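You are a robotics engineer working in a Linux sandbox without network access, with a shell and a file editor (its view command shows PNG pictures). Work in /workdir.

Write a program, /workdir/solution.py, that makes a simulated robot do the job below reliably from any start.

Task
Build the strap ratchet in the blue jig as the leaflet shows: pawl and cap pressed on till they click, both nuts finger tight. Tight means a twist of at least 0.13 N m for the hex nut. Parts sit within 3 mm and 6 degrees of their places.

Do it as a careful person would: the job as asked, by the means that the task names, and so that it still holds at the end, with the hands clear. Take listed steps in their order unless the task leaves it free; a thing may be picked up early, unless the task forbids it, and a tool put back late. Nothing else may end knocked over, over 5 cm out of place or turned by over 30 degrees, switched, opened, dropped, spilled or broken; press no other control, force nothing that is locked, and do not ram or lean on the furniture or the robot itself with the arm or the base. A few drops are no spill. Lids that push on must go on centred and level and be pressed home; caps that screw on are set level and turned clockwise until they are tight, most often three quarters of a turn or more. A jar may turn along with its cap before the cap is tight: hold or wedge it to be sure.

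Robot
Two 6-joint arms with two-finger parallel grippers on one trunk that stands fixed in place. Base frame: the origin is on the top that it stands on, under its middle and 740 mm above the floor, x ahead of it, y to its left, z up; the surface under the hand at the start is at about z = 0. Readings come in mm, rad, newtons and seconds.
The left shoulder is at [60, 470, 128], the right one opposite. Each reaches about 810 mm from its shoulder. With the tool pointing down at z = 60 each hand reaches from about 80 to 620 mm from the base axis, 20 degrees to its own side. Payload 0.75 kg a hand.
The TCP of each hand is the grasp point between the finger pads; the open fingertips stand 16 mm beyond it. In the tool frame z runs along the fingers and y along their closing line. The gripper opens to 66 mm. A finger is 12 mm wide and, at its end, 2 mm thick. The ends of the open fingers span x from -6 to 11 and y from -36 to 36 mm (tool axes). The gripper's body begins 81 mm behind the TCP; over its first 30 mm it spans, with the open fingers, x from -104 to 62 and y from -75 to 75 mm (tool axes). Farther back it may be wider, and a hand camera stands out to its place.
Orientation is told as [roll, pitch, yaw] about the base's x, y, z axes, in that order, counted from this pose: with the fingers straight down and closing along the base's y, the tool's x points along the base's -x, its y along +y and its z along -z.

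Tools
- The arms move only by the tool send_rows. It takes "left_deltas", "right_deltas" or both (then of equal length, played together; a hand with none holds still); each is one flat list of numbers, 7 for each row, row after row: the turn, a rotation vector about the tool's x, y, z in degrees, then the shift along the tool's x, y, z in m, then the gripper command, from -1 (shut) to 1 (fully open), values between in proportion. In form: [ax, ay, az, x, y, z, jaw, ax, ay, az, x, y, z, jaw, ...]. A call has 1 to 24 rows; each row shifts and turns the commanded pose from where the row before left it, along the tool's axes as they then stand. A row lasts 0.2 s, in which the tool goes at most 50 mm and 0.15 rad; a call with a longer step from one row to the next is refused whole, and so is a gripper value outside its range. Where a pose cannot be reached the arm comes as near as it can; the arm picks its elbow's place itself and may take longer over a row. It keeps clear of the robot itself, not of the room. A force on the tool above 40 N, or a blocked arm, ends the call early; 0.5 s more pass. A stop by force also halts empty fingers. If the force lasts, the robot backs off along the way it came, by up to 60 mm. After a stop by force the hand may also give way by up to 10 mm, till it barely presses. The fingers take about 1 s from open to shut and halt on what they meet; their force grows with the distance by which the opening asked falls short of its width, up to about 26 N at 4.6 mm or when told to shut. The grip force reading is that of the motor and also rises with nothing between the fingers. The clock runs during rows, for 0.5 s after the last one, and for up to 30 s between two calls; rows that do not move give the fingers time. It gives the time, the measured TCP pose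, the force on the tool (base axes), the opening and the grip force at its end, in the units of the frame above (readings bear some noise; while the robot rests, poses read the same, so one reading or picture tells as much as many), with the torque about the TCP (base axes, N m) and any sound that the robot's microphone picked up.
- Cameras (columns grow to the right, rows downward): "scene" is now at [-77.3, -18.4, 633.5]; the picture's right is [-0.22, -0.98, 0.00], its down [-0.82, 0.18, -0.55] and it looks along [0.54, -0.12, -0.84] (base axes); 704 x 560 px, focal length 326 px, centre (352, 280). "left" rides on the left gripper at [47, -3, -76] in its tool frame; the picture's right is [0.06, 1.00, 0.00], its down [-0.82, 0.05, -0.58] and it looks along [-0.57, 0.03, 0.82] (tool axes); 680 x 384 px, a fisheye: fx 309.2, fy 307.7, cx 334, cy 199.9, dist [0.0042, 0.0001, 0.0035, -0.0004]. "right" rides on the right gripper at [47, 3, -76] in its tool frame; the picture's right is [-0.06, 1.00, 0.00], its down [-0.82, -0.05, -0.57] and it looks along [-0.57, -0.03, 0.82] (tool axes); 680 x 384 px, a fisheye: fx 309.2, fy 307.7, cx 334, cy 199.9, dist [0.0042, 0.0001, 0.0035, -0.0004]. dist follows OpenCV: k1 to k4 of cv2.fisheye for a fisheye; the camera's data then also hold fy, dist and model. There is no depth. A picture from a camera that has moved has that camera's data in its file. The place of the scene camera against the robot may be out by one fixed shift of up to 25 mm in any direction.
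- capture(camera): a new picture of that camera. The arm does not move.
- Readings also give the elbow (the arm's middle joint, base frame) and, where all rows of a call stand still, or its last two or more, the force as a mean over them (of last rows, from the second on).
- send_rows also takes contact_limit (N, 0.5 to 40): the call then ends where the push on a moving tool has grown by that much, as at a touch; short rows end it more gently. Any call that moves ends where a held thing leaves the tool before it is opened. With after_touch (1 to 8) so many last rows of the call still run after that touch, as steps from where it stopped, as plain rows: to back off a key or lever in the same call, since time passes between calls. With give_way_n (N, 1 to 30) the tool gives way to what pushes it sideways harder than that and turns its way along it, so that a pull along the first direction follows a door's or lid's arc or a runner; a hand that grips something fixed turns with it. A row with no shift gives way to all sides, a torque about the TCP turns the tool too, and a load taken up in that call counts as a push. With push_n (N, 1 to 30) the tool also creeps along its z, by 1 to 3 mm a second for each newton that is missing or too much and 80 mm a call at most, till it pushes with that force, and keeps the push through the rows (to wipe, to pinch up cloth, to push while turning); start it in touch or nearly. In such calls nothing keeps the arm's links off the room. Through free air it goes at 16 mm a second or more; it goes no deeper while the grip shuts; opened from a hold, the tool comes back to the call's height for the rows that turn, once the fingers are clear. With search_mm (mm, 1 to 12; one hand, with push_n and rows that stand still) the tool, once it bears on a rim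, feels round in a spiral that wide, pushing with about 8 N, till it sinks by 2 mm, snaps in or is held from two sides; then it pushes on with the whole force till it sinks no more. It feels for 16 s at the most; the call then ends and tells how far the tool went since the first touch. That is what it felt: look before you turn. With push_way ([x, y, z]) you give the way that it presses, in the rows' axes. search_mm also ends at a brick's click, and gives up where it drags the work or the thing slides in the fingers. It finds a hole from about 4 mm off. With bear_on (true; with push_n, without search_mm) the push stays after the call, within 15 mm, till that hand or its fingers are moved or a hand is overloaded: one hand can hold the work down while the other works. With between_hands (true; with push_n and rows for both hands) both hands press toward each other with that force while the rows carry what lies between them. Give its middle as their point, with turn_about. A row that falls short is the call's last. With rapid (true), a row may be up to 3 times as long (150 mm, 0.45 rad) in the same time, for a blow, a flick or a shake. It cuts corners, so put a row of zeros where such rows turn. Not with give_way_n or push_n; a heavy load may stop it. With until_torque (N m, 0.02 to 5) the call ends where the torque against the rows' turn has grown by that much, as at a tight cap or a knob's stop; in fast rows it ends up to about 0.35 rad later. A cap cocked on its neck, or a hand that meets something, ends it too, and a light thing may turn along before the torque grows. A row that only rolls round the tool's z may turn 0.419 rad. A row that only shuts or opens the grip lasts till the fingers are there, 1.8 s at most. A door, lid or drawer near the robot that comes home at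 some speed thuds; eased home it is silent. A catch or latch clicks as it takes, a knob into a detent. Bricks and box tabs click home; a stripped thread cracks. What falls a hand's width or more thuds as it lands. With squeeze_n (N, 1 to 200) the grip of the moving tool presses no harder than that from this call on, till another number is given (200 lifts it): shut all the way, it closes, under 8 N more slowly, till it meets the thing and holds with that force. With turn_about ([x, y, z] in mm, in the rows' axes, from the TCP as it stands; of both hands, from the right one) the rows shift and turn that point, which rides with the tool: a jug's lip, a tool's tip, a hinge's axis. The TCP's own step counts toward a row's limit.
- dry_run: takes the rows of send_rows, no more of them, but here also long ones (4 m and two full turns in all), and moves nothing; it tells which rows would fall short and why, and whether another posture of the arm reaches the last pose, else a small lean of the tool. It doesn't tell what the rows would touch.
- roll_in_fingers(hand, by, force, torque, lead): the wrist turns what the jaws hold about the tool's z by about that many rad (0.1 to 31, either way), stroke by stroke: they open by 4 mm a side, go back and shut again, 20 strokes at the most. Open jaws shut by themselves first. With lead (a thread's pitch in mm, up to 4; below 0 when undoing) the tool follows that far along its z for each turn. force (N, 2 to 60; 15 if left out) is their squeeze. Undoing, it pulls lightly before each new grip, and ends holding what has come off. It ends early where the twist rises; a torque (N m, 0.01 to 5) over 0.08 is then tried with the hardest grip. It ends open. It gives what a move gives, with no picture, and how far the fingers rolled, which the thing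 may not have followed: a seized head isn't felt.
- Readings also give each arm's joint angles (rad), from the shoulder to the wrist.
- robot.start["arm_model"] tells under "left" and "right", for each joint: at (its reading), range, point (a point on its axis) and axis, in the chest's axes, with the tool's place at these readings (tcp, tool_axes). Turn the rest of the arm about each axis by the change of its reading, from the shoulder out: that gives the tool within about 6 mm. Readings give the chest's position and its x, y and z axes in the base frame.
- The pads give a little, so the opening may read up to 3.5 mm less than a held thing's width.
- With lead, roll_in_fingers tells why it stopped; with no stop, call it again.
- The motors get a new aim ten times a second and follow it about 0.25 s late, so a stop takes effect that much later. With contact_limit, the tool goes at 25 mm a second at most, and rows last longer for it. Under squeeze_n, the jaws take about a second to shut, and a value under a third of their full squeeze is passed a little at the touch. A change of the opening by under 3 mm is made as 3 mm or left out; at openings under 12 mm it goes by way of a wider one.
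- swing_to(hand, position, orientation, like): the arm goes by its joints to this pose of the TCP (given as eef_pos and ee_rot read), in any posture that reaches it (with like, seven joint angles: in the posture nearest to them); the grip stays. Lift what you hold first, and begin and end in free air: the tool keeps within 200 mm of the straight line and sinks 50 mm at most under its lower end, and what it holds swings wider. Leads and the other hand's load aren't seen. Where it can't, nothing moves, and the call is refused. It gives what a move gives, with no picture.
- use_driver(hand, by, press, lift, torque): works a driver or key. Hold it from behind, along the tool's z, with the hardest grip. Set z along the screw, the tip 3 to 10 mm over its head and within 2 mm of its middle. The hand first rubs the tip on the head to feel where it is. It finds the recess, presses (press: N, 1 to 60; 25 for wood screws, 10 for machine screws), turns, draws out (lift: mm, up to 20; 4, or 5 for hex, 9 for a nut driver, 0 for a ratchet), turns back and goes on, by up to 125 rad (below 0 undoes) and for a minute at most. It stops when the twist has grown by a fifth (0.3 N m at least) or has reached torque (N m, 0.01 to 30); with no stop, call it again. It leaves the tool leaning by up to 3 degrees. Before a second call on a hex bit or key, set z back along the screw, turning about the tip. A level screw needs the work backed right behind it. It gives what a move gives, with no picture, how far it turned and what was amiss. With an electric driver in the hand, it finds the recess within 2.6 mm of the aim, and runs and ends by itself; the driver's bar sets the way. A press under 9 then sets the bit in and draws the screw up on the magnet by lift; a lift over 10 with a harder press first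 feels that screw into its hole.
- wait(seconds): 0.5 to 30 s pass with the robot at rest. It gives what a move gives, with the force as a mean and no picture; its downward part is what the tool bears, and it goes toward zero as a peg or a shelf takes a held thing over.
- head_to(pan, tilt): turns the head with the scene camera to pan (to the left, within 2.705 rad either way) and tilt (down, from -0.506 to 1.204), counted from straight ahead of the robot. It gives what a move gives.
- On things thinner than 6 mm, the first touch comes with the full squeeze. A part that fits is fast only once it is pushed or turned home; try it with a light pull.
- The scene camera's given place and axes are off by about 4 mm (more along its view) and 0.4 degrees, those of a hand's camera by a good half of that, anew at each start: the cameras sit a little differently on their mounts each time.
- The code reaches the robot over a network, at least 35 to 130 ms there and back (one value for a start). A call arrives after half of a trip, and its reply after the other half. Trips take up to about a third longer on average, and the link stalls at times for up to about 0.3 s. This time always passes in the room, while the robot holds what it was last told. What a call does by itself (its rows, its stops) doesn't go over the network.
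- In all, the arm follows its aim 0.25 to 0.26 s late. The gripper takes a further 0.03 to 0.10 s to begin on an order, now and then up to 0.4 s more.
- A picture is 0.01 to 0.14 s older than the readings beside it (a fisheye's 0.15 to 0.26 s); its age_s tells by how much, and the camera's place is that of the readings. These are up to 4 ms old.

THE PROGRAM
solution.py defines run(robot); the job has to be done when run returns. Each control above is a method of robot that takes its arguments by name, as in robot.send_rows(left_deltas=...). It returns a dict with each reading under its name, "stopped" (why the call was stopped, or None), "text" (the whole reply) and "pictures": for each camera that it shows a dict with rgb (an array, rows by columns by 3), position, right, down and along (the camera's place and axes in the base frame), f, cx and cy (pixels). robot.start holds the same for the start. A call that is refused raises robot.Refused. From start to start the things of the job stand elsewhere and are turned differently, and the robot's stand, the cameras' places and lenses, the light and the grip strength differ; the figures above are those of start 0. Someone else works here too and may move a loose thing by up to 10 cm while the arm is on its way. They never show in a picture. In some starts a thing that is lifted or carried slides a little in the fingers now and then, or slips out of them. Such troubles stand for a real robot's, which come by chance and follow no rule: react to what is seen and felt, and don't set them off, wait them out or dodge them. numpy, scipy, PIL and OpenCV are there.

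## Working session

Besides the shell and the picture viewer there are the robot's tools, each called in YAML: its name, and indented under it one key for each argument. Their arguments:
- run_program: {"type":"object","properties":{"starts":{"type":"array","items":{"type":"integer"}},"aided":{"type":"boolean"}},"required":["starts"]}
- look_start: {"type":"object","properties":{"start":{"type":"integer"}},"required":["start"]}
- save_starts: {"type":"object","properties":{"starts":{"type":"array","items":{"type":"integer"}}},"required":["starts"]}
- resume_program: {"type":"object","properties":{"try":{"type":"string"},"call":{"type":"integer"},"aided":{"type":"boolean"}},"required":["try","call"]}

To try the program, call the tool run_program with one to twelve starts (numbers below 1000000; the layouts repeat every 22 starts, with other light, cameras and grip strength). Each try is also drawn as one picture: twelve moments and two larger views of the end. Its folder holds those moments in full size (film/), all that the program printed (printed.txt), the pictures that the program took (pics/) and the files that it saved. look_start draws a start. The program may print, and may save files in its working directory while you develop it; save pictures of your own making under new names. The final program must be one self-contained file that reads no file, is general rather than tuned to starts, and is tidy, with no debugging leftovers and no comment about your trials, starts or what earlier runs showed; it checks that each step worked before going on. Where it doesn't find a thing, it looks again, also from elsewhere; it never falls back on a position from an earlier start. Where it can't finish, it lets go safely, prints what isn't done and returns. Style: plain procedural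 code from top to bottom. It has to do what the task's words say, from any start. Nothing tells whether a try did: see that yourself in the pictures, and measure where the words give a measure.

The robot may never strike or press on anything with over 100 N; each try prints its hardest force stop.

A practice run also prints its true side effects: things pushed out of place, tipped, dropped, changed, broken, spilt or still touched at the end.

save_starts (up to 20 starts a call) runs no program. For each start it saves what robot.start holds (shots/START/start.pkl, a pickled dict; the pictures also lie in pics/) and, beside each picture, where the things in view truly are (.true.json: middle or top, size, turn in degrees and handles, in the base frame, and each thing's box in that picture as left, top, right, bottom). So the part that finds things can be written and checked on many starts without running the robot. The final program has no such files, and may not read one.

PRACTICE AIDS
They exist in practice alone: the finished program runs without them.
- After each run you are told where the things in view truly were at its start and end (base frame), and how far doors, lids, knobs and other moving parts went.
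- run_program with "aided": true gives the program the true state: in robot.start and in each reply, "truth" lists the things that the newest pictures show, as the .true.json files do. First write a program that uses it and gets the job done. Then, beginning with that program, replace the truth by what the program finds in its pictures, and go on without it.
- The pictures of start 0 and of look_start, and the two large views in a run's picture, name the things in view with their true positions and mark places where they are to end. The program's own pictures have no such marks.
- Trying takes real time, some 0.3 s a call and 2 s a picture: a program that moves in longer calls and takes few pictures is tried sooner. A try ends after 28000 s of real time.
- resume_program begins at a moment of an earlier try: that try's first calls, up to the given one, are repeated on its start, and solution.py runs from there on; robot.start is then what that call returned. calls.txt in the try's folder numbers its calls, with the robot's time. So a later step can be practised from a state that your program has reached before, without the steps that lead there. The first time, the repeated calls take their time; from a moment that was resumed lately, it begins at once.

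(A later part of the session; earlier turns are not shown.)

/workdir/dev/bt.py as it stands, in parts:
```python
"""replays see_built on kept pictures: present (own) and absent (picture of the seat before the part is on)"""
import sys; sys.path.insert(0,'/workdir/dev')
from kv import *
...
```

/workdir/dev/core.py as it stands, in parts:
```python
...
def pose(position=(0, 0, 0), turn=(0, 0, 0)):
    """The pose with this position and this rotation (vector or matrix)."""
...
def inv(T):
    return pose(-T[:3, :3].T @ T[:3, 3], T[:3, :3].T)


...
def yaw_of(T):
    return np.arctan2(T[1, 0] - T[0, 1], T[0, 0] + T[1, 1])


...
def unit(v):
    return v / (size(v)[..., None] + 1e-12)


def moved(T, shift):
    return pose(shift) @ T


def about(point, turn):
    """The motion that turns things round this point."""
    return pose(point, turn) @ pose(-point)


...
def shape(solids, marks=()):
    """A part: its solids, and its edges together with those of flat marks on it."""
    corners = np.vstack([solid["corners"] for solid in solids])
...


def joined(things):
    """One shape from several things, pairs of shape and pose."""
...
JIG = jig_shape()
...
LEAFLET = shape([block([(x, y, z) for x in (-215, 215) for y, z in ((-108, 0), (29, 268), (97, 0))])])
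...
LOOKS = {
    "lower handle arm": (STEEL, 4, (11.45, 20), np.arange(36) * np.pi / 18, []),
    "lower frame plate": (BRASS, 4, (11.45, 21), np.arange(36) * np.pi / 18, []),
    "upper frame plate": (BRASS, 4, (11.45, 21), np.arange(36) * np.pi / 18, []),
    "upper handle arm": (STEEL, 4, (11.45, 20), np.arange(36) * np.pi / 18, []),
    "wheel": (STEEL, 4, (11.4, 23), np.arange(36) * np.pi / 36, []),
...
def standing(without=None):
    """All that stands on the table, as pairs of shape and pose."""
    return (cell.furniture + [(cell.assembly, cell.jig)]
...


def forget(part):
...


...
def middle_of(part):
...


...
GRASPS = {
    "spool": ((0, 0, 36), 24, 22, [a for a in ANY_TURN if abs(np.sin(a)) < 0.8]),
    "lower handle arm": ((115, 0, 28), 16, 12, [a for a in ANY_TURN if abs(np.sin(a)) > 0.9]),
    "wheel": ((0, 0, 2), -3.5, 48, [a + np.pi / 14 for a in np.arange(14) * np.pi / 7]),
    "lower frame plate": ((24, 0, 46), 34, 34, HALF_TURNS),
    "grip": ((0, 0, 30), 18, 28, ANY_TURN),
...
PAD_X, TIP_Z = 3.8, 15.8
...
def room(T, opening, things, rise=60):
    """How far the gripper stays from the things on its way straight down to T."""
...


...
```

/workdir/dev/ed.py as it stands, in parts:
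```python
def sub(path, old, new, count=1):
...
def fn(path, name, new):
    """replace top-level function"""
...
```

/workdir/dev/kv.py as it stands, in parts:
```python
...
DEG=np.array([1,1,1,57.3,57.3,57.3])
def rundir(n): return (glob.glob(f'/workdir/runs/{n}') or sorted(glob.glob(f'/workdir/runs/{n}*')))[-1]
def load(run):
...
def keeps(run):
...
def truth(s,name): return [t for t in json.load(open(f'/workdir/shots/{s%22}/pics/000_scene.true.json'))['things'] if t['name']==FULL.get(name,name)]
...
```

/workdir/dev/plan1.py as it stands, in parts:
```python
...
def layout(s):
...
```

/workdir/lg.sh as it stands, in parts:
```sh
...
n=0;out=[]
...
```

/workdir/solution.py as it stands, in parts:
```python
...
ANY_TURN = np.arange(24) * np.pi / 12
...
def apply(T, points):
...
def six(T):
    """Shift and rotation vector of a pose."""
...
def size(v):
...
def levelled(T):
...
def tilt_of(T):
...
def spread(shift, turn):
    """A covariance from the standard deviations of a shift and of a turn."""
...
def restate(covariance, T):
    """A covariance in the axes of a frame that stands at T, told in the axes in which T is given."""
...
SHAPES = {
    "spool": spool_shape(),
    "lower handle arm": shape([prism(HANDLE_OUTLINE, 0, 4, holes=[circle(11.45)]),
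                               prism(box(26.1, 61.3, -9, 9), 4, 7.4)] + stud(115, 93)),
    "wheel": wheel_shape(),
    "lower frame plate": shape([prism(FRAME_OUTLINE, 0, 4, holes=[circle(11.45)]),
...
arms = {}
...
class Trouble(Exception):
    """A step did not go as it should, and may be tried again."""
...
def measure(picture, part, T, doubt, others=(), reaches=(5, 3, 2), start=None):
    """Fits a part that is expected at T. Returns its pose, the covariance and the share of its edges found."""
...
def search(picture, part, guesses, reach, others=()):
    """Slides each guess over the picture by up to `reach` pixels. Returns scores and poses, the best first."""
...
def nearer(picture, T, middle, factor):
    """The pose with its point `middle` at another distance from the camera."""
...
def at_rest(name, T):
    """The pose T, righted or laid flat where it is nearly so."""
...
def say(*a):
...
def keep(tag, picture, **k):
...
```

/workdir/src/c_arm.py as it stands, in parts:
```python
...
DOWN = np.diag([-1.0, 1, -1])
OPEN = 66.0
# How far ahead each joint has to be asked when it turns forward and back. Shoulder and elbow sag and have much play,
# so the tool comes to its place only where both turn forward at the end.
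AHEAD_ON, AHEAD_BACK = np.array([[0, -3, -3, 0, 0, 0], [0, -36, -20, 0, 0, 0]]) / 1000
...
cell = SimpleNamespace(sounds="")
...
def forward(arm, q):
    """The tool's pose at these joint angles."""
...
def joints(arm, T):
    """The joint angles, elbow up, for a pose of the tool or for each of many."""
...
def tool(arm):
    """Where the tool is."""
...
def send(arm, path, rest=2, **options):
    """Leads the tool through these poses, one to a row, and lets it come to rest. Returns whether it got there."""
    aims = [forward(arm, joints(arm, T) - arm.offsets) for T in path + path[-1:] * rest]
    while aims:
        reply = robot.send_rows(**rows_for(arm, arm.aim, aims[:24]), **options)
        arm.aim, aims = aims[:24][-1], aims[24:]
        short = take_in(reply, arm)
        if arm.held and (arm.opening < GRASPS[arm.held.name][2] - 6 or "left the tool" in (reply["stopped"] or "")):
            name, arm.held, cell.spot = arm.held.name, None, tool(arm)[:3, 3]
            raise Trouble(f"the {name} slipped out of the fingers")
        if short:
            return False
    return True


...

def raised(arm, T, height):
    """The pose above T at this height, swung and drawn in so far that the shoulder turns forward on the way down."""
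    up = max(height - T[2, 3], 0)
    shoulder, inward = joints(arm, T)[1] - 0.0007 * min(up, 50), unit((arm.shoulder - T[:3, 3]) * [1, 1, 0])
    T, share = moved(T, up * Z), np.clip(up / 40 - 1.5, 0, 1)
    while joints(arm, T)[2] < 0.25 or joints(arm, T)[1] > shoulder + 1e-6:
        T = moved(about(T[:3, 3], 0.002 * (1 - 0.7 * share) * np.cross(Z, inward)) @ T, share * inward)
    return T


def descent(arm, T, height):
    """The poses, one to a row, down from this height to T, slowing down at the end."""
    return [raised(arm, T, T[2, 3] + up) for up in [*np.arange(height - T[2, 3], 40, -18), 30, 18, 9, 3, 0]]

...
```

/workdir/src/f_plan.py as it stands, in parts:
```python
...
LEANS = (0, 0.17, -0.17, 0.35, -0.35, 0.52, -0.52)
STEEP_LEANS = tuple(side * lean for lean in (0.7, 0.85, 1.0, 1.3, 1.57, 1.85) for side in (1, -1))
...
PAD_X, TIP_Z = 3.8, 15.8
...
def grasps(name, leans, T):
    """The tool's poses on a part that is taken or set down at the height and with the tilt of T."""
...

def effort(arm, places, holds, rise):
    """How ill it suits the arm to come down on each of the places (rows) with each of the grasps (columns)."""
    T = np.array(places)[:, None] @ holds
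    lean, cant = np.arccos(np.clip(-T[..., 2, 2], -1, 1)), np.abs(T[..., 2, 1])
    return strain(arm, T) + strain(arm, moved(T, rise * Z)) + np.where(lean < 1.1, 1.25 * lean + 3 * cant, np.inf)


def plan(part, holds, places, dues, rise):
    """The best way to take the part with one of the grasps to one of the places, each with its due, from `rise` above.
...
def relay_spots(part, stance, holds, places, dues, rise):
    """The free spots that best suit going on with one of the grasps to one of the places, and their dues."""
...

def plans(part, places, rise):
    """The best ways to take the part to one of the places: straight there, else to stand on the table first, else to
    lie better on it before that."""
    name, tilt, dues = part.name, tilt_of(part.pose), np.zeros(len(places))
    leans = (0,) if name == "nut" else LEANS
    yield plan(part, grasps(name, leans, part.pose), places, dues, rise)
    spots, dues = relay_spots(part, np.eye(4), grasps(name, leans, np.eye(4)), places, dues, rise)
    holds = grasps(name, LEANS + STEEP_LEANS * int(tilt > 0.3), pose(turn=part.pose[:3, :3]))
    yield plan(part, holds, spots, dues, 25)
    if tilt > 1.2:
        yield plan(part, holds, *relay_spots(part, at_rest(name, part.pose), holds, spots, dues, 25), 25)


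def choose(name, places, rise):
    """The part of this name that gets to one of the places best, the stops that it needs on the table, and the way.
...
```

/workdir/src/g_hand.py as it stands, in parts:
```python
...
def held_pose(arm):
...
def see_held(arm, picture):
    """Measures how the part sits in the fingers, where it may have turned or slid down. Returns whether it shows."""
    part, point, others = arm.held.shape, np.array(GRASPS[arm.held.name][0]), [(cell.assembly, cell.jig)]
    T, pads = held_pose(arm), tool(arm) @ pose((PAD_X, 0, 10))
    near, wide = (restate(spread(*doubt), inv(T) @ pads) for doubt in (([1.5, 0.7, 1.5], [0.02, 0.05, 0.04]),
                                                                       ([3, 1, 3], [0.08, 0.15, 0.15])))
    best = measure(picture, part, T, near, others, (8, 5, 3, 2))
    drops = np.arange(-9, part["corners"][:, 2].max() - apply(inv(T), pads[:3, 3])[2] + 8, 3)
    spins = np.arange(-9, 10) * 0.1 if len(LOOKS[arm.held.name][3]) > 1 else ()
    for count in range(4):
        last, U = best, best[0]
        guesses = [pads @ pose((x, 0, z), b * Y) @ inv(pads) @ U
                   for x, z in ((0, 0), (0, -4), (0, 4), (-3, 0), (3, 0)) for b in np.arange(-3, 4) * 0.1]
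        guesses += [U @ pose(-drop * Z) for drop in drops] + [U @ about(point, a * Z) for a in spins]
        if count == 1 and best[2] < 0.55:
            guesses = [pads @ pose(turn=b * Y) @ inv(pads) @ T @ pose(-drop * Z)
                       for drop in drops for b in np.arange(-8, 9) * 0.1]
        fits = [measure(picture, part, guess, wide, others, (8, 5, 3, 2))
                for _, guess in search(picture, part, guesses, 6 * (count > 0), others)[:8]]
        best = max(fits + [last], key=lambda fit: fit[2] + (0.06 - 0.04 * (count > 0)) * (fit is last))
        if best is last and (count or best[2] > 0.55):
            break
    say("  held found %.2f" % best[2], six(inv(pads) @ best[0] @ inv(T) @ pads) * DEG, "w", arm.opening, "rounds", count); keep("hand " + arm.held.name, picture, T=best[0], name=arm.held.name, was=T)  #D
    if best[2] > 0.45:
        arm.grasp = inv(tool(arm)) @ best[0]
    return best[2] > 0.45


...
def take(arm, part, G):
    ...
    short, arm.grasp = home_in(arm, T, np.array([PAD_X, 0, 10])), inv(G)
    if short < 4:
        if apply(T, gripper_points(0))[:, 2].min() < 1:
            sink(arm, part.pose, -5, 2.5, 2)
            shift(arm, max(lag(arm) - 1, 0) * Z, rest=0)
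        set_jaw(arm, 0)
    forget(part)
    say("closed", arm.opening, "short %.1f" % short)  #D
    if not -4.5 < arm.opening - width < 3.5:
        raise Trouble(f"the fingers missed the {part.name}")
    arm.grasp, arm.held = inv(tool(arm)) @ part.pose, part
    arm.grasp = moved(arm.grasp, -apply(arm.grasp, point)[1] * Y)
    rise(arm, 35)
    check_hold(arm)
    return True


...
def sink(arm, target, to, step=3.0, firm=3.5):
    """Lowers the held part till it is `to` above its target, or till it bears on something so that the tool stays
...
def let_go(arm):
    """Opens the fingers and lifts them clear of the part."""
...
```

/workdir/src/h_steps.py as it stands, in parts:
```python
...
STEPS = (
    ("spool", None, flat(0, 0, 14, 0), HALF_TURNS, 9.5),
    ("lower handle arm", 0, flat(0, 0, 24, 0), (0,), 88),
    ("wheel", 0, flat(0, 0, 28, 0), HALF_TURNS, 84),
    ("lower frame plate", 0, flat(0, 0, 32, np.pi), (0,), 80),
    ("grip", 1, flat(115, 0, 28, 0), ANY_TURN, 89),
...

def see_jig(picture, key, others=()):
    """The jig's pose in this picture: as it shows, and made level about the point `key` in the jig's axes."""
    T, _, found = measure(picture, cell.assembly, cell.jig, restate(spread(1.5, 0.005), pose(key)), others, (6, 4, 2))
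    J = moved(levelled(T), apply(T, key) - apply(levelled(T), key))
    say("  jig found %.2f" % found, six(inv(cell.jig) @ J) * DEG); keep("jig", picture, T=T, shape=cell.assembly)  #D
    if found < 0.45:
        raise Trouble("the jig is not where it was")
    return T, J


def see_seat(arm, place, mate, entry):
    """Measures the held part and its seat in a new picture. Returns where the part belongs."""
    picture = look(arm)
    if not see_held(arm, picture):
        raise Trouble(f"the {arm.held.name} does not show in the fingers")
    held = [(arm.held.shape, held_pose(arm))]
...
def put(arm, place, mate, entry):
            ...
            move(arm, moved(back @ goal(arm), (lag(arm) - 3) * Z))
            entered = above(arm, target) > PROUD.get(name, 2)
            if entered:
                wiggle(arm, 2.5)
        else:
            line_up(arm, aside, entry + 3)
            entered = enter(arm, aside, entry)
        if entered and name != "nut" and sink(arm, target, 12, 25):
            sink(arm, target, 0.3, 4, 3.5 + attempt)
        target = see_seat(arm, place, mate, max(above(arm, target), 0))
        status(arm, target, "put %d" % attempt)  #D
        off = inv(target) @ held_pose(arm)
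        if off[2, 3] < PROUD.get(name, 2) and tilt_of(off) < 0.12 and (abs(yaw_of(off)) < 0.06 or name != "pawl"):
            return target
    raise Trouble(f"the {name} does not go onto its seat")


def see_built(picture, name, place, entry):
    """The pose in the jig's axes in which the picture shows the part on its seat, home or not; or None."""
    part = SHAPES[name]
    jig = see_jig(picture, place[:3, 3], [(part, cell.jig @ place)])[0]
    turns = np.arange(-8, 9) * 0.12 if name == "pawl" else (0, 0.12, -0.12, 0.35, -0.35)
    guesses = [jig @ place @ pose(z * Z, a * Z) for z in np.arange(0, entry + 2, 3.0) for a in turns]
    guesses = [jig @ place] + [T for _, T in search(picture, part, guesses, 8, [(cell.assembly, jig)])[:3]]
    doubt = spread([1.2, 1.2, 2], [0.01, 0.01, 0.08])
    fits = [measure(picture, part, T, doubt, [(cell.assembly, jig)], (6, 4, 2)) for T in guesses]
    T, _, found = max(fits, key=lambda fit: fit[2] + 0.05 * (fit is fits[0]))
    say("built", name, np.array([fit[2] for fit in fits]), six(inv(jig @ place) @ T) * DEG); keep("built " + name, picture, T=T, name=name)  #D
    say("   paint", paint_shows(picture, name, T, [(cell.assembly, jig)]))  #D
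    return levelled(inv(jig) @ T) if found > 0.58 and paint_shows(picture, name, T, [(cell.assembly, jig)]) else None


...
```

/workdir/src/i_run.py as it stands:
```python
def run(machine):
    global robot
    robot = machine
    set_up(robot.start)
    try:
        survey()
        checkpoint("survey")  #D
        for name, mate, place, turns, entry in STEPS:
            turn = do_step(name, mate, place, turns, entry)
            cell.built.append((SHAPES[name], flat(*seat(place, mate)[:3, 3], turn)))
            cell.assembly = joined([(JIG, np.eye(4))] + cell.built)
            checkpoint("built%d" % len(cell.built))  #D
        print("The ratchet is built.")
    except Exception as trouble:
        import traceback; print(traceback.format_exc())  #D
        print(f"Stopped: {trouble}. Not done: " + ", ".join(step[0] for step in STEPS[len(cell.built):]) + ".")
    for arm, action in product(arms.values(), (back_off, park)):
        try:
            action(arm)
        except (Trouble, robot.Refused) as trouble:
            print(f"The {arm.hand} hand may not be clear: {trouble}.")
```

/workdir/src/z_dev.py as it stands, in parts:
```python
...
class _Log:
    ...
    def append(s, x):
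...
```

```bash
cd /workdir && cp -r src src_041 && cat dev/ed.py dev/t_fall.py && cat > /tmp/e.py <<'E'
import sys; sys.path.insert(0,'/workdir/dev')
from ed import *
sub('c_arm.py','''    aims = [forward(arm, joints(arm, T) - arm.offsets) for T in path + path[-1:] * rest]''','''    aims = [forward(arm, np.clip(joints(arm, T) - arm.offsets, -3.03, LIMITS)) for T in path + path[-1:] * rest]''')
sub('c_arm.py','''OPEN = 66.0
''','''OPEN = 66.0
LIMITS = np.array([3.03, 1.41, 2.89, 3.03, 2.18, 3.03])
''')
fn('c_arm.py','raised','''def raised(arm, T, height):
    """The pose above T at this height, swung and drawn in so far that the shoulder turns forward on the way down."""
    up = max(height - T[2, 3], 0)
    most, inward = joints(arm, T)[1] - 0.0007 * min(up, 50) + 1e-6, unit((arm.shoulder - T[:3, 3]) * [1, 1, 0])
    T = moved(T, up * Z)
    for _ in range(900):
        _, shoulder, elbow, _, wrist, _ = joints(arm, T)
        if elbow > 0.25 and shoulder < most and wrist < 2.11:
            break
        share = np.clip(up / 40 - 1.5, 0, 1) * (wrist < 2.11)
        T = moved(about(T[:3, 3], 0.002 * (1 - 0.7 * share) * np.cross(Z, inward)) @ T, share * inward)
    return T
''')
sub('c_arm.py','''        if arm.held and (arm.opening < GRASPS[arm.held.name][2] - 6 or''','''        if arm.held and (arm.opening < arm.held.width - 5 or''')
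sub('g_hand.py','''    if not -4.5 < arm.opening - width < 3.5:''','''    if not -6 < arm.opening - width < 3.5:''')
sub('g_hand.py','''    arm.grasp, arm.held = inv(tool(arm)) @ part.pose, part
''','''    arm.grasp, arm.held, part.width = inv(tool(arm)) @ part.pose, part, arm.opening
''')
sub('g_hand.py','''    spins = np.arange(-9, 10) * 0.1 if len(LOOKS[arm.held.name][3]) > 1 else ()''','''    spins = np.arange(-9, 10) * 0.1 if name in ("pawl", "nut", "wheel", "lower handle arm") else ()''')
sub('g_hand.py','''    part, point, others = arm.held.shape, np.array(GRASPS[arm.held.name][0]), [(cell.assembly, cell.jig)]
    T, pads = held_pose(arm), tool(arm) @ pose((PAD_X, 0, 10))
''','''    name, part, others = arm.held.name, arm.held.shape, [(cell.assembly, cell.jig)]
    T, pads, point = held_pose(arm), tool(arm) @ pose((PAD_X, 0, 10)), np.array(GRASPS[name][0])
''')
sub('g_hand.py','''    if best[2] > 0.45:
        arm.grasp = inv(tool(arm)) @ best[0]
''','''    if best[2] > 0.45:
        arm.grasp = inv(tool(arm)) @ best[0] @ pose(turn=-yaw_of(inv(T) @ best[0]) * (name == "spool") * Z)
''')
sub('h_steps.py','''    turns = np.arange(-8, 9) * 0.12 if name == "pawl" else (0, 0.12, -0.12, 0.35, -0.35)''','''    turns = np.arange(-13, 13) * 0.12 if name in ("spool", "pawl") else (0, 0.12, -0.12, 0.35, -0.35)''')
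sub('h_steps.py','''            sink(arm, target, 0.3, 4, 3.5 + attempt)''','''            sink(arm, target, 2.2 if name in ("cap", "pawl") else 0.3, 4, 3.5 + attempt)''')
E
python3 /tmp/e.py; ./mk.sh /workdir/trials/t16.py; cat dev/bt.py; python3 dev/t_fall.py
```

```text
def sub(path, old, new, count=1):
    path='/workdir/src/'+path if '/' not in path else path
    s=open(path).read()
    assert s.count(old)==count, (path, old, s.count(old))
    open(path,'w').write(s.replace(old,new))
def fn(path, name, new):
    """replace top-level function"""
    import re
    path='/workdir/src/'+path
    s=open(path).read()
    m=re.search(r'^def %s\(.*?(?=^\S|\Z)'%name, s, re.S|re.M) if False else None
    i=s.index('def %s('%name); j=i+4
    m=re.search(r'\n\n+(?=\S)', s[j:])
    end=j+m.start()+1 if m else len(s)
    open(path,'w').write(s[:i]+new.strip('\n')+'\n'+s[end:] if new.strip() else s[:i]+s[end:].lstrip('\n'))
from det6 import *
run='037_start2'
d=pickle.load(open(rundir(run)+'/ck_held0.pkl','rb')); arms.update(d['arms']); cell.__dict__.update(d['cell'].__dict__)
cell.furniture=[(LEAFLET if len(a["corners"])==6 else a,T) for a,T in cell.furniture]
P=[p for p in keeps(run) if p['n']>110 and p['tag'] in('scan','hint')]
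ims=[]
for p in P:
    S=np.array(paint_spots(p,LOOKS["spool"][0])); print(p['n'],S.round())
    F=sorted(fallen_finds(p,'spool',S),key=lambda f:-f[0]); print([(round(float(f[0]),2),apply(f[2],SHAPES['spool']['middle']).round()) for f in F[:4]])
    im=ov(p,[(SHAPES['spool'],f[2]) for f in F[:1]],1,(0,0,680,384))
    for u in pixels(p,apply(inv(p['eye']),S)) if len(S) else (): cv2.circle(im,tuple(u.astype(int)),6,(255,0,0),1)
    ims.append(im)
viz.tile(ims,1400)
L=[T for a,T in cell.furniture if a is LEAFLET][0]; t=truth(2,'leaflet'); print(L[:3,3],57.3*yaw_of(L),t, cell.jig[:3,3], cell.jig_guess[:3,3], truth(2,'assembly jig'))
p=P[1]; F=sorted(fallen_finds(p,'spool',[np.array([535,-188,10.])]),key=lambda f:-f[0])
PAGE=dict(solids=[],edges=np.vstack([loop(np.array([(-210, -97, 0), (210, -97, 0), (210, 37, 265), (-210, 37, 265)],float)),loop(np.array([(-210, 97, 0), (210, 97, 0), (210, 37, 265), (-210, 37, 265)],float))]))
viz.tile([ov(p,[(SHAPES['spool'],f[2])],5,None,10,'%.2f'%f[0]) for f in F[:2]]+[around(p,middle_of(SimpleNamespace(pose=F[0][2],shape=SHAPES['spool'])),50,5)]+[ov(q,[(PAGE,L)],1,(0,0,680,384)) for q in P[:2]],1500)
"""replays see_built on kept pictures: present (own) and absent (picture of the seat before the part is on)"""
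import sys; sys.path.insert(0,'/workdir/dev')
from kv import *
core.keep=lambda *a,**k:None; core.DEG=DEG
for run in sys.argv[1:]:
    K=keeps(run); cks={}
    for f in glob.glob(rundir(run)+'/ck_*.pkl'):
        if 'built' in f or 'survey' in f: d=pickle.load(open(f,'rb')); cks[d['n']]=d
    for p in K:
        if not p['tag'].startswith('built'): continue
        d=cks[max(n for n in cks if n<p['n'])]; cell.__dict__.update(d['cell'].__dict__)
        k=len(cell.built); out=[]
        for j in (k,k+1):
            if j>=len(STEPS): continue
            name,mate,place,turns,entry=STEPS[j]
            if j>k:
                cell.built=cell.built+[(SHAPES[STEPS[k][0]],seat(STEPS[k][2],STEPS[k][1]))]; cell.assembly=joined([(JIG,np.eye(4))]+cell.built)
            S=[]; core.say=lambda *a:S.append(a)
            try: see_built(p,name,seat(place,mate),entry)
            except Trouble as t: S+=[('',name,np.zeros(1),np.zeros(6)),('',0)]
            out.append('%s %.2f p%.1f'%(name[:7],S[-2][2].max(),S[-1][1]))
        print(run,p['n'],'jig',S[0][0][-4:],' | absent '.join(out))
120 [[ 410. -166.   10.]
 [ 543. -199.   10.]
 [ 380. -144.   10.]
 [ 443. -141.   10.]]
[(0.28, array([ 429., -128.,   18.])), (0.22, array([ 425., -126.,   16.])), (0.2, array([ 425., -126.,   17.])), (0.16, array([ 418., -123.,   17.]))]
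122 [[ 403. -309.   10.]
 [ 535. -188.   10.]
 [ 540.  -97.   10.]
 [ 449. -343.   10.]]
[(0.7, array([547., -52.,  20.])), (0.65, array([ 577., -215.,   13.])), (0.62, array([ 445., -297.,   19.])), (0.61, array([ 446., -296.,   20.]))]
124 [[ 542.  -86.   10.]
 [ 624. -250.   10.]
 [ 658. -103.   10.]]
[(0.76, array([546., -50.,  14.])), (0.73, array([547., -47.,  12.])), (0.41, array([581., -88.,  15.])), (0.26, array([555., -87.,  19.]))]
[646.28 111.65   0.  ] -90.00662952534756 [{'name': 'leaflet', 'centre': [645.0, 117.0, 133.0], 'size': [420.0, 193.0, 265.0], 'yaw': -93.0, 'tilt': 0, 'foot_top_z': [0.0, 265.0], 'box': [233, 64, 405, 201]}] [345.28  46.65   3.3 ] [359.  51.   0.] []
```

View /tmp/m.png

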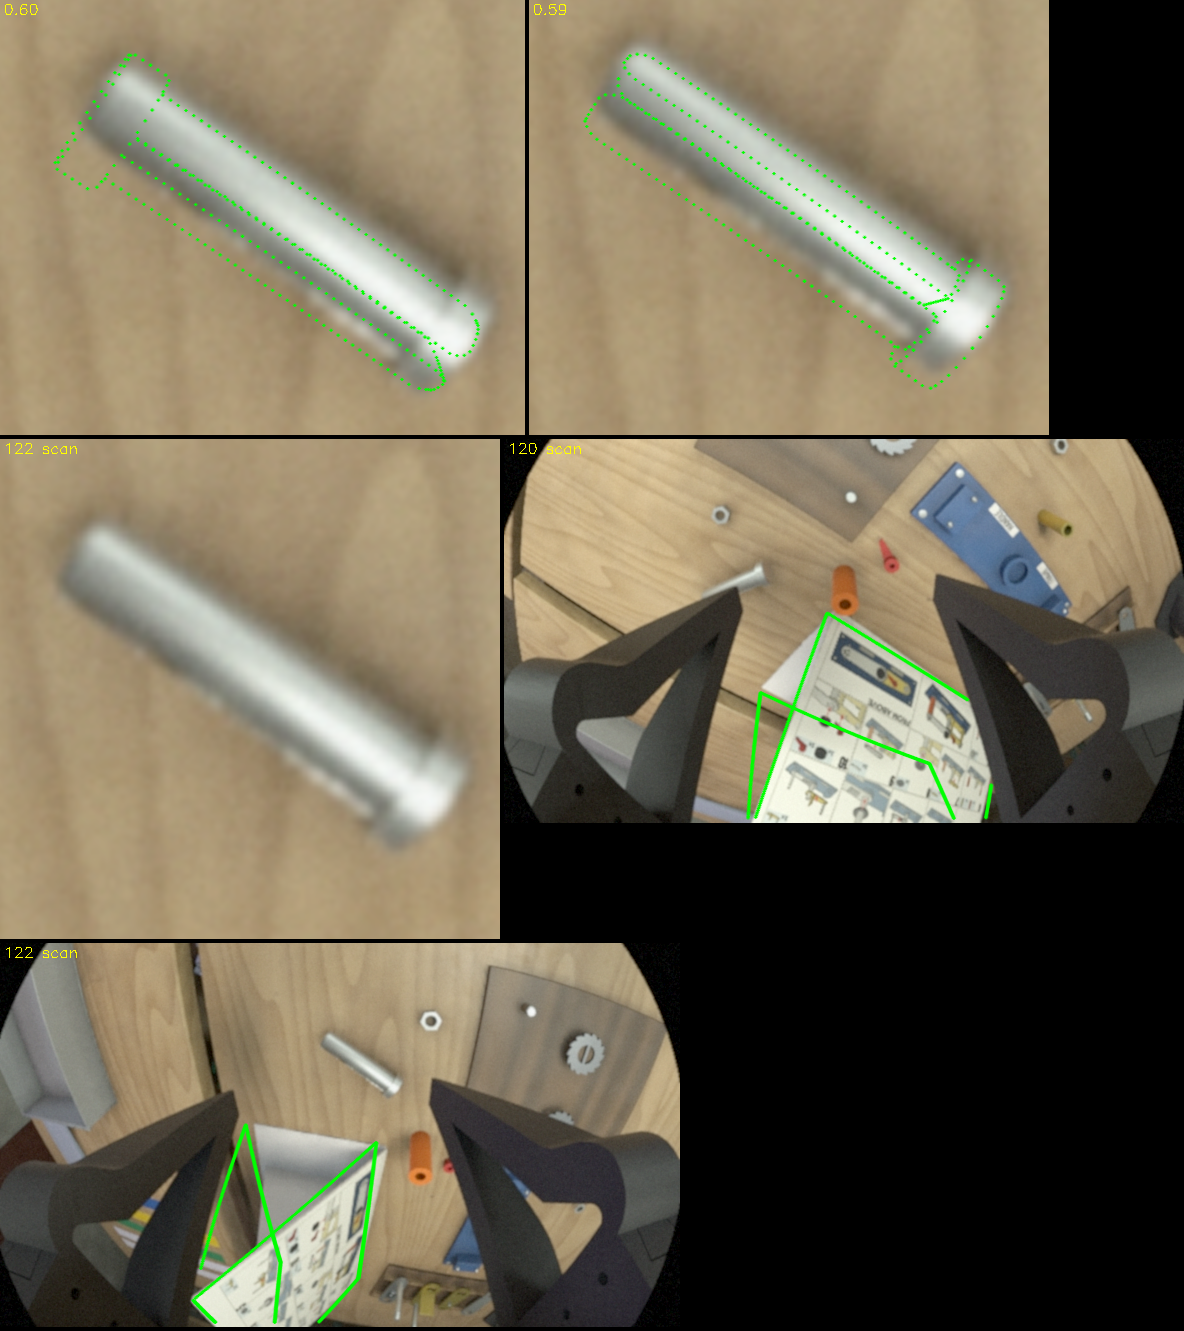

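```bash
cd /workdir && cat > /tmp/e.py <<'E'
import sys; sys.path.insert(0,'/workdir/dev')
from ed import *
sub('f_plan.py','''def effort(arm, places''','''def awkward_grasps(name, T):
    """Grasps that are good enough to get a part out of a tight spot: at any turn, canted, or toward a plate's end."""
    if name in ("spool", "pawl"):
        return np.array([pose(turn=a * Z) @ G for a in ANY_TURN[::6] for G in grasps(name, LEANS[:5], T)])
    return np.array([pose(along * X) @ G @ about(TIP_Z * Z, cant * X) for G in grasps(name, LEANS[:3], T)
                     for along in ((0, -25, 32) if "upper" in name else (0,)) for cant in (0, 0.13, -0.13, 0.25, -0.25)])


def effort(arm, places''')
fn('f_plan.py','plans','''def plans(part, places, rise):
    """The best ways to take the part to one of the places: straight there, else to stand on the table first, else to
    lie or stand better on it before that."""
    name, tilt, dues = part.name, tilt_of(part.pose), np.zeros(len(places))
    leans = LEANS[:{"nut": 1, "pawl": 5}.get(name)]
    yield plan(part, grasps(name, leans, part.pose), places, dues, rise)
    spots, dues = relay_spots(part, np.eye(4), grasps(name, leans, np.eye(4)), places, dues, rise)
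    holds = grasps(name, LEANS + STEEP_LEANS * int(tilt > 0.3), pose(turn=part.pose[:3, :3]))
    yield plan(part, holds, spots, dues, 25)
    if tilt > 1.2:
        yield plan(part, holds, *relay_spots(part, at_rest(name, part.pose), holds, spots, dues, 25), 25)
    else:
        yield plan(part, awkward_grasps(name, part.pose), moved(spots, 7 * Z), dues, 25)
''')
fn('h_steps.py','see_jig','''def see_jig(picture, key, others=()):
    """The jig's pose in this picture: as it shows, and made level about the point `key` in the jig's axes."""
    near, wide = (restate(spread(*doubt), pose(key)) for doubt in ((1.5, 0.005), (4, 0.012)))
    T, _, found = measure(picture, cell.assembly, cell.jig, near, others, (6, 4, 2))
    if found < 0.6:
        guesses = [nearer(picture, cell.jig, key, factor) for factor in (0.94, 0.97, 1, 1.03, 1.06)]
        for _, guess in search(picture, cell.assembly, guesses, 16, others)[:3]:
            U, _, more = measure(picture, cell.assembly, cell.jig, wide, others, (6, 4, 2), guess)
            T, found = (U, more) if more > found + 0.1 else (T, found)
    J = moved(levelled(T), apply(T, key) - apply(levelled(T), key))
    say("  jig found %.2f" % found, six(inv(cell.jig) @ J) * DEG); keep("jig", picture, T=T, shape=cell.assembly)  #D
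    if found < 0.45:
        raise Trouble("the jig is not where it was")
    return T, J
''')
open('/workdir/src/g_hand.py','a').write('''

def lay_down(arm):
    """Lowers what the hand still holds right where it is, and lets go of it when it rests."""
    if arm.held:
        sink(arm, pose(), -50, 10)
        let_go(arm)
''')
sub('i_run.py','(back_off, park)','(back_off, lay_down, park)')
E
python3 /tmp/e.py; ./mk.sh /workdir/trials/t16.py; python3 dev/names.py solution.py
cat > /tmp/a.py <<'E'
import sys; sys.path.insert(0,'/workdir/dev')
from kv import *
core.say=print; core.DEG=DEG; core.keep=lambda *a,**k:None
d=pickle.load(open(rundir('041_start33')+'/ck_held10.pkl','rb')); arms.update(d['arms']); cell.__dict__.update(d['cell'].__dict__)
p=[p for p in keeps('041_start33') if p['n']==591][-1]
T,J=see_jig(p,np.array([-55,4,94.]),[(SHAPES['pawl'],held_pose(p['arm']))])
print(apply(T,(-55,4,94))-apply(cell.jig,(-55,4,94)))
core.passable=lambda a,T: size((apply(T,[(0,75,-96),(0,-75,-96)])-a.shoulder)[:,:2]).min()>112
for run,ck,name,k in(('041_start25','built8','upper handle arm',8),('041_start33','built10','pawl',10)):
    d=pickle.load(open(rundir(run)+'/ck_%s.pkl'%ck,'rb')); arms.update(d['arms']); cell.__dict__.update(d['cell'].__dict__)
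    if name=='pawl':
        q=[p for p in keeps(run) if p['n']==631][-1]; [p for p in cell.loose if p.name=='pawl'][0].pose=q['T']
    t=time.time(); part,stops,(arm,G,P)=choose(name,[cell.jig@STEPS[k][2]],40); print(stops,arm.hand,G,P[:3,3],time.time()-t)
E
python3 /tmp/a.py; (python3 dev/plan1.py 0 1 2 3 4 5 6 7 8 9 10 & python3 dev/plan1.py 11 12 13 14 15 16 17 18 19 20 21; wait) | sort -n; nproc
```

```text
unused ['_os', 'restore']
  jig found 0.49 [2.76 1.39 3.39 0.   0.   0.26]
[ 1.11 -2.76  3.39]
1 left [[-0.94  0.   -0.34 60.73]
 [ 0.    1.    0.    0.  ]
 [ 0.34  0.   -0.94 14.82]
 [ 0.    0.    0.    1.  ]] [125. 230.   0.] 1.0833759307861328
2 left [[-0.   -1.    0.    0.  ]
 [-0.99  0.    0.17  1.61]
 [-0.17  0.   -0.99 21.59]
 [ 0.    0.    0.    1.  ]] [240.55  32.5    7.  ] 1.7879278659820557
0 sp:r0 loh:l0>r0 wh:r0 lof:l20 gr:FAIL no hand can get at t sl:r10 upf:l10 wh:r0 uph:r30 ca:r0 pa:r0 nu:r0 nu:r0 10s
1 sp:l0 loh:l20 wh:r20 lof:l0 gr:r10 sl:l30 upf:l0 wh:r30 uph:l20 ca:r30 pa:l10 nu:r0 nu:l0 1s
2 sp:r30 loh:l30 wh:r20 lof:l0 gr:r20 sl:l0 upf:l0 wh:r30 uph:l0 ca:r30 pa:r20>l0 nu:r0 nu:r0>l0 4s
3 sp:l0 loh:l20 wh:r0>l0 lof:l0 gr:r20 sl:l30 upf:l0 wh:r30 uph:l30>l10 ca:l10 pa:l0 nu:r0 nu:l0 7s
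4 sp:r20 loh:l0>r0 wh:r10 lof:l20 gr:r0 sl:r30 upf:l10 wh:r20 uph:l0>r10 ca:r20 pa:r20 nu:r0 nu:r0>l0 5s
5 sp:l0 loh:l20 wh:r0>l0 lof:l0 gr:r20 sl:l0 upf:l0 wh:r30 uph:l0 ca:l30 pa:l20 nu:l0 nu:r30>l0 7s
6 sp:l20 loh:l0>r0 wh:r10 lof:l20 gr:r10 sl:l0 upf:l10 wh:r20 uph:l0>r10 ca:r20 pa:l10 nu:r0 nu:r10>l0 4s
7 sp:r30 loh:l20 wh:l30 lof:l0 gr:r20 sl:r0>l0 upf:l0 wh:r30 uph:l20 ca:l0 pa:l10 nu:r0 nu:r10>l0 6s
8 sp:r0 loh:l0>r0 wh:r0 lof:l30 gr:r49>r0 sl:r20 upf:l30 wh:r0 uph:l0>r0 ca:r0 pa:r10 nu:r0 nu:r30>r0 10s
9 sp:r10 loh:l0>r0 wh:r10 lof:l10 gr:r20 sl:r30 upf:l0 wh:r10 uph:l20 ca:r20 pa:l10 nu:r0 nu:l0 3s
10 sp:r0 loh:l0>r0 wh:r0 lof:l20 gr:r106>r57>r0 sl:r30 upf:l10 wh:r0 uph:l0>r0 ca:r20 pa:r20 nu:r0 nu:r0>l0 20s
11 sp:r30 loh:l0>r0 wh:r10 lof:l20 gr:r20 sl:r30 upf:l10 wh:r20 uph:l0>r10 ca:r20 pa:r20 nu:r0 nu:r0>l0 5s
12 sp:l10 loh:l30 wh:r20 lof:l0 gr:r0 sl:l30 upf:l0 wh:r20 uph:l10 ca:l20 pa:r20 nu:r0 nu:r10>l0 2s
13 sp:l0 loh:l30 wh:r20 lof:l0 gr:r0 sl:FAIL min() iterable argum upf:l0 wh:r20 uph:l10 ca:r30 pa:l10 nu:r0 nu:l20>l0 3s
14 sp:l0 loh:l20 wh:l30 lof:l0 gr:r20 sl:l0 upf:l0 wh:r30 uph:l0 ca:r30 pa:l10 nu:r0 nu:l0 3s
15 sp:r10 loh:l0>r10 wh:r0 lof:l10 gr:r0 sl:r30 upf:l10 wh:r0 uph:l0>r0 ca:r0 pa:r49>r20 nu:r0 nu:r0>l0 9s
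16 sp:r10 loh:l0>r0 wh:r0 lof:l20 gr:r0 sl:r30 upf:l10 wh:r0 uph:r30 ca:r0 pa:r10 nu:r0 nu:l0 4s
17 sp:r20 loh:l0>r0 wh:r10 lof:l20 gr:r30 sl:l0 upf:l10 wh:r20 uph:l0>r10 ca:r20 pa:r0>l0 nu:r0 nu:l30>l0 6s
18 sp:r0 loh:l0>r0 wh:r0 lof:l30 gr:r0 sl:r20 upf:l20 wh:r0 uph:l0>r0 ca:r0 pa:r10 nu:r0 nu:r10>l0 7s
19 sp:r30 loh:l20 wh:l20 lof:l0 gr:r20 sl:l0 upf:l0 wh:r30 uph:l20 ca:l0 pa:l20 nu:r0 nu:l0 3s
20 sp:r20 loh:l0>r0 wh:r20 lof:l10 gr:r20 sl:l10 upf:l0 wh:r20 uph:l10 ca:l20 pa:r20>l0 nu:r0 nu:r20>l0 4s
21 sp:l20 loh:l20 wh:r0>l0 lof:l0 gr:r30 sl:l10 upf:l0 wh:r30 uph:l10 ca:r30 pa:r0>l0 nu:r0 nu:r30>l0 6s
2
```

```bash
cd /workdir && cat > /tmp/a.py <<'E'
import sys; sys.path.insert(0,'/workdir/dev')
from plan1 import *
layout(0)
print(truth(0,'grip'), six(cell.jig)*DEG)
for k in range(4):
    name,mate,place,turns,entry=STEPS[k]
    forget([p for p in cell.loose if p.name==name][0]); cell.built.append((SHAPES[name],place))
cell.assembly=joined([(JIG,np.eye(4))]+cell.built)
g=[p for p in cell.loose if p.name=='grip'][0]
for p in cell.loose: print(p.name,middle_of(p).round())
print([six(T)*DEG for _,T in cell.stands+cell.furniture[-1:]])
for flip in (0,1):
    if flip: g.pose=g.pose@about(g.shape['middle'],np.pi*X)
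    H=grasps('grip',LEANS+STEEP_LEANS,pose(turn=g.pose[:3,:3]))
    for G in H:
        e=[effort(a,[g.pose],G[None],35)[0,0] for a in arms.values()]
        if min(e)<np.inf: print(flip,'lean %.0f'%(180-57.3*tilt_of(G)),np.array(e),room(g.pose@G,40,standing(g)+cell.stands),(g.pose@G)[:3,2])
E
python3 /tmp/a.py; ./lg.sh 041_start22 0 130 'sweep|hint' | cut -c1-200; ls -d runs/*start0 runs/*start22
```

```text
[{'name': 'handle grip', 'centre': [441.0, -263.0, 14.0], 'size': [28.0, 28.0, 70.0], 'yaw': 101.0, 'tilt': 90, 'foot_top_z': [-4.0, 31.0], 'box': [386, 219, 409, 246]}] [242.   -86.     0.     0.     0.   -90.01]
upper frame plate [165. 196.  28.]
upper handle arm [ 92. 213.  23.]
wheel [ 296. -432.   23.]
grip [ 441. -263.   14.]
sleeve [  12. -147.   27.]
pawl [ 130. -181.    6.]
cap [ 291. -500.   16.]
nut [343. -43.   6.]
nut [340. -87.   6.]
[array([ 287.  , -393.  ,    0.  ,    0.  ,    0.  ,  -77.01]), array([205.  , 193.  ,   0.  ,  -0.  ,  -0.  , -99.01]), array([519.  , -18.  ,   0.  ,   0.  ,   0.  , -88.01])]
0 lean 49 [inf 3.6] -64.0264420713338 [-0.65 -0.13 -0.75]
0 lean 74 [ inf 1.82] -34.62670464542039 [-0.26 -0.05 -0.96]
0 lean 90 [ inf 1.34] -5.955209152444851 [-0. -0. -1.]
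0 lean 106 [ inf 1.35] -0.8403339995939803 [ 0.27  0.05 -0.96]
0 lean 49 [ inf 2.38] -63.894266812051626 [-0.65 -0.13 -0.75]
0 lean 57 [ inf 1.31] -57.84335201647843 [-0.53 -0.1  -0.84]
0 lean 74 [ inf 0.35] -27.60598767921249 [-0.26 -0.05 -0.96]
0 lean 90 [ inf 0.01] -23.34061873002031 [-0. -0. -1.]
0 lean 106 [ inf 0.38] -10.365879654703974 [ 0.27  0.05 -0.96]
1 lean 57 [inf 1.2] -4.7485494321549595 [ 0.53  0.1  -0.84]
1 lean 74 [ inf 0.37] -13.592909096247809 [ 0.26  0.05 -0.96]
1 lean 90 [ inf 0.01] -24.86764132670254 [ 0.  0. -1.]
1 lean 106 [ inf 0.38] -36.305162272282175 [-0.27 -0.05 -0.96]
1 lean 57 [ inf 1.48] -4.810251312240396 [ 0.53  0.1  -0.84]
1 lean 74 [ inf 1.39] -5.637652620043525 [ 0.26  0.05 -0.96]
1 lean 90 [ inf 1.36] -14.442496455179352 [ 0.  0. -1.]
1 lean 106 [ inf 1.84] -44.3862980397873 [-0.27 -0.05 -0.96]
115 sweep 30 unseen 222 missing ['grip'] lower h 0.98 lower f 0.77 upper f 0.88 upper h 0.99 wheel 0.94 wheel 0.92 spool 0.92 sleeve 0.82 pawl 0.99 cap 0.93 nut
117 hint grip 0.97 [439.09 -262.84 9.63] near 0.90/90 0.91/90 0.91/90 0.90/90 0.91/90
runs/004_start0
runs/005_start0
runs/006_start0
runs/007_start22
runs/009_start22
runs/036_start0
runs/040_start0
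runs/041_start22
```

View /workdir/start0/pics/000_scene.png

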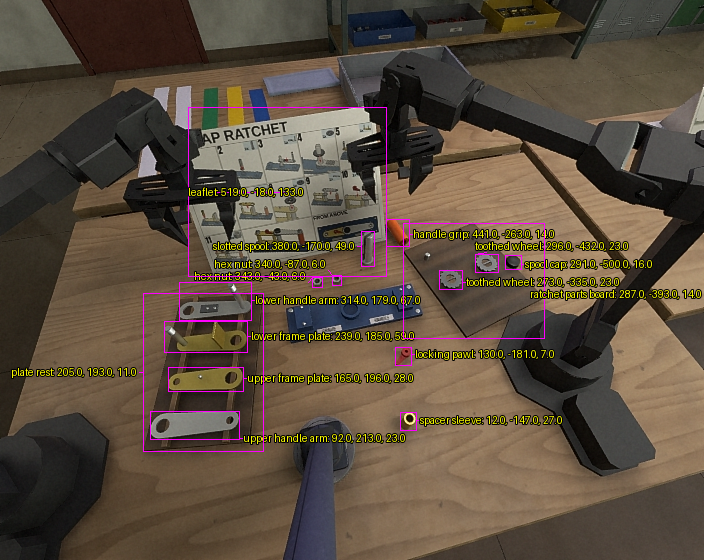

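```bash
cd /workdir && cat > /tmp/a.py <<'E'
import sys; sys.path.insert(0,'/workdir/dev')
from plan1 import *
for run in ('041_start22','040_start0',None):
  if run:
    d=pickle.load(open(rundir(run)+'/ck_survey.pkl','rb')); arms.update(d['arms']); cell.__dict__.update(d['cell'].__dict__)
    cell.furniture[-1]=LEAFLET,cell.furniture[-1][1]
  else: layout(0)
  print(run,six(cell.furniture[-1][1])*DEG)
  cell.loose=[p for p in cell.loose if p.name!='spool']
  gs=[p for p in cell.loose if p.name=='grip']
  if not gs: continue
  g=gs[0]
  for flip in (0,1):
    if flip: g.pose=g.pose@about(g.shape['middle'],np.pi*X)
    for G in grasps('grip',STEEP_LEANS,pose(turn=g.pose[:3,:3])):
        T=g.pose@G
        if T[0,2]>0.1 and T[2,2]<-0.4:
            print(flip,'lean %.0f'%(180-57.3*tilt_of(G)),effort(arms['right'],[g.pose],G[None],35).round(1),joints(arms['right'],T),np.array([room(g.pose@pose(z*Z)@G,40,standing(g)+cell.stands) for z in (0,-18,28)])) if run=='041_start22' or G[2,0]>0 else 0
E
python3 /tmp/a.py
```

```text
041_start22 [522.26 -20.69   0.     0.     0.   -87.01]
0 lean 40 [[inf]] [ 0.65  0.44  2.15 -2.21  0.43  2.56] [ -3.86 -10.02   6.84]
0 lean 49 [[inf]] [ 0.62  0.42  2.06 -1.62  0.27  1.95] [ -4.05 -10.42   9.48]
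0 lean 57 [[1.2]] [ 0.59  0.42  1.96 -0.76  0.3   1.07] [ -4.23 -10.82   9.16]
0 lean 74 [[0.4]] [ 0.53  0.5   1.72 -0.14  0.67  0.43] [-13.17 -19.1    9.1 ]
0 lean 40 [[inf]] [ 0.66  0.45  2.17 -2.25  0.45 -0.53] [0 0 0]
0 lean 49 [[inf]] [ 0.63  0.42  2.08 -1.71  0.28 -1.1 ] [ -4.11 -10.52  -1.17]
0 lean 57 [[inf]] [ 0.6   0.42  1.99 -0.82  0.29 -2.01] [ -4.29 -10.91   9.46]
0 lean 74 [[1.4]] [ 0.54  0.49  1.75 -0.15  0.65 -2.7 ] [ -4.59 -13.61   9.35]
1 lean 106 [[1.4]] [ 0.55  0.46  1.8  -0.16  0.63 -2.67] [ -0.05   9.34 -13.41]
1 lean 106 [[0.4]] [ 0.54  0.48  1.77 -0.16  0.64  0.45] [ -3.25   9.09 -18.95]
040_start0 [527.46 -19.9    0.     0.     0.   -87.01]
0 lean 40 [[inf]] [ 0.68  0.5   2.19 -2.4   0.61  2.78] [0 0 0]
0 lean 49 [[inf]] [ 0.64  0.45  2.12 -2.12  0.39  2.46] [-3.41 -8.86  5.07]
0 lean 57 [[inf]] [ 0.61  0.43  2.03 -1.42  0.26  1.74] [-3.59 -9.91  0.  ]
0 lean 74 [[0.6]] [ 0.55  0.48  1.81 -0.27  0.51  0.57] [ -3.91 -11.07   8.67]
0 lean 90 [[0.1]] [ 0.51  0.59  1.57 -0.04  0.88  0.34] [-19.7  -25.23 -11.28]
1 lean 90 [[1.4]] [ 0.52  0.55  1.65 -0.05  0.84 -2.79] [ -0.79   9.23 -14.91]
1 lean 106 [[1.2]] [ 0.57  0.44  1.88 -0.31  0.47 -2.51] [  1.47   8.92 -10.75]
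None [519.   -18.     0.     0.     0.   -88.01]
0 lean 106 [[1.4]] [ 0.55  0.46  1.78 -0.16  0.64 -2.66] [ -0.84   7.54 -14.11]
1 lean 40 [[inf]] [ 0.66  0.44  2.13 -2.17  0.43  2.52] [-1.83 -8.62  6.65]
1 lean 49 [[inf]] [ 0.62  0.42  2.05 -1.56  0.28  1.9 ] [ -4.06 -10.79   6.64]
1 lean 57 [[1.2]] [ 0.59  0.42  1.95 -0.74  0.32  1.06] [ -4.75 -11.45   6.65]
1 lean 74 [[0.4]] [ 0.53  0.51  1.71 -0.14  0.68  0.44] [-13.59 -20.27   2.65]
```

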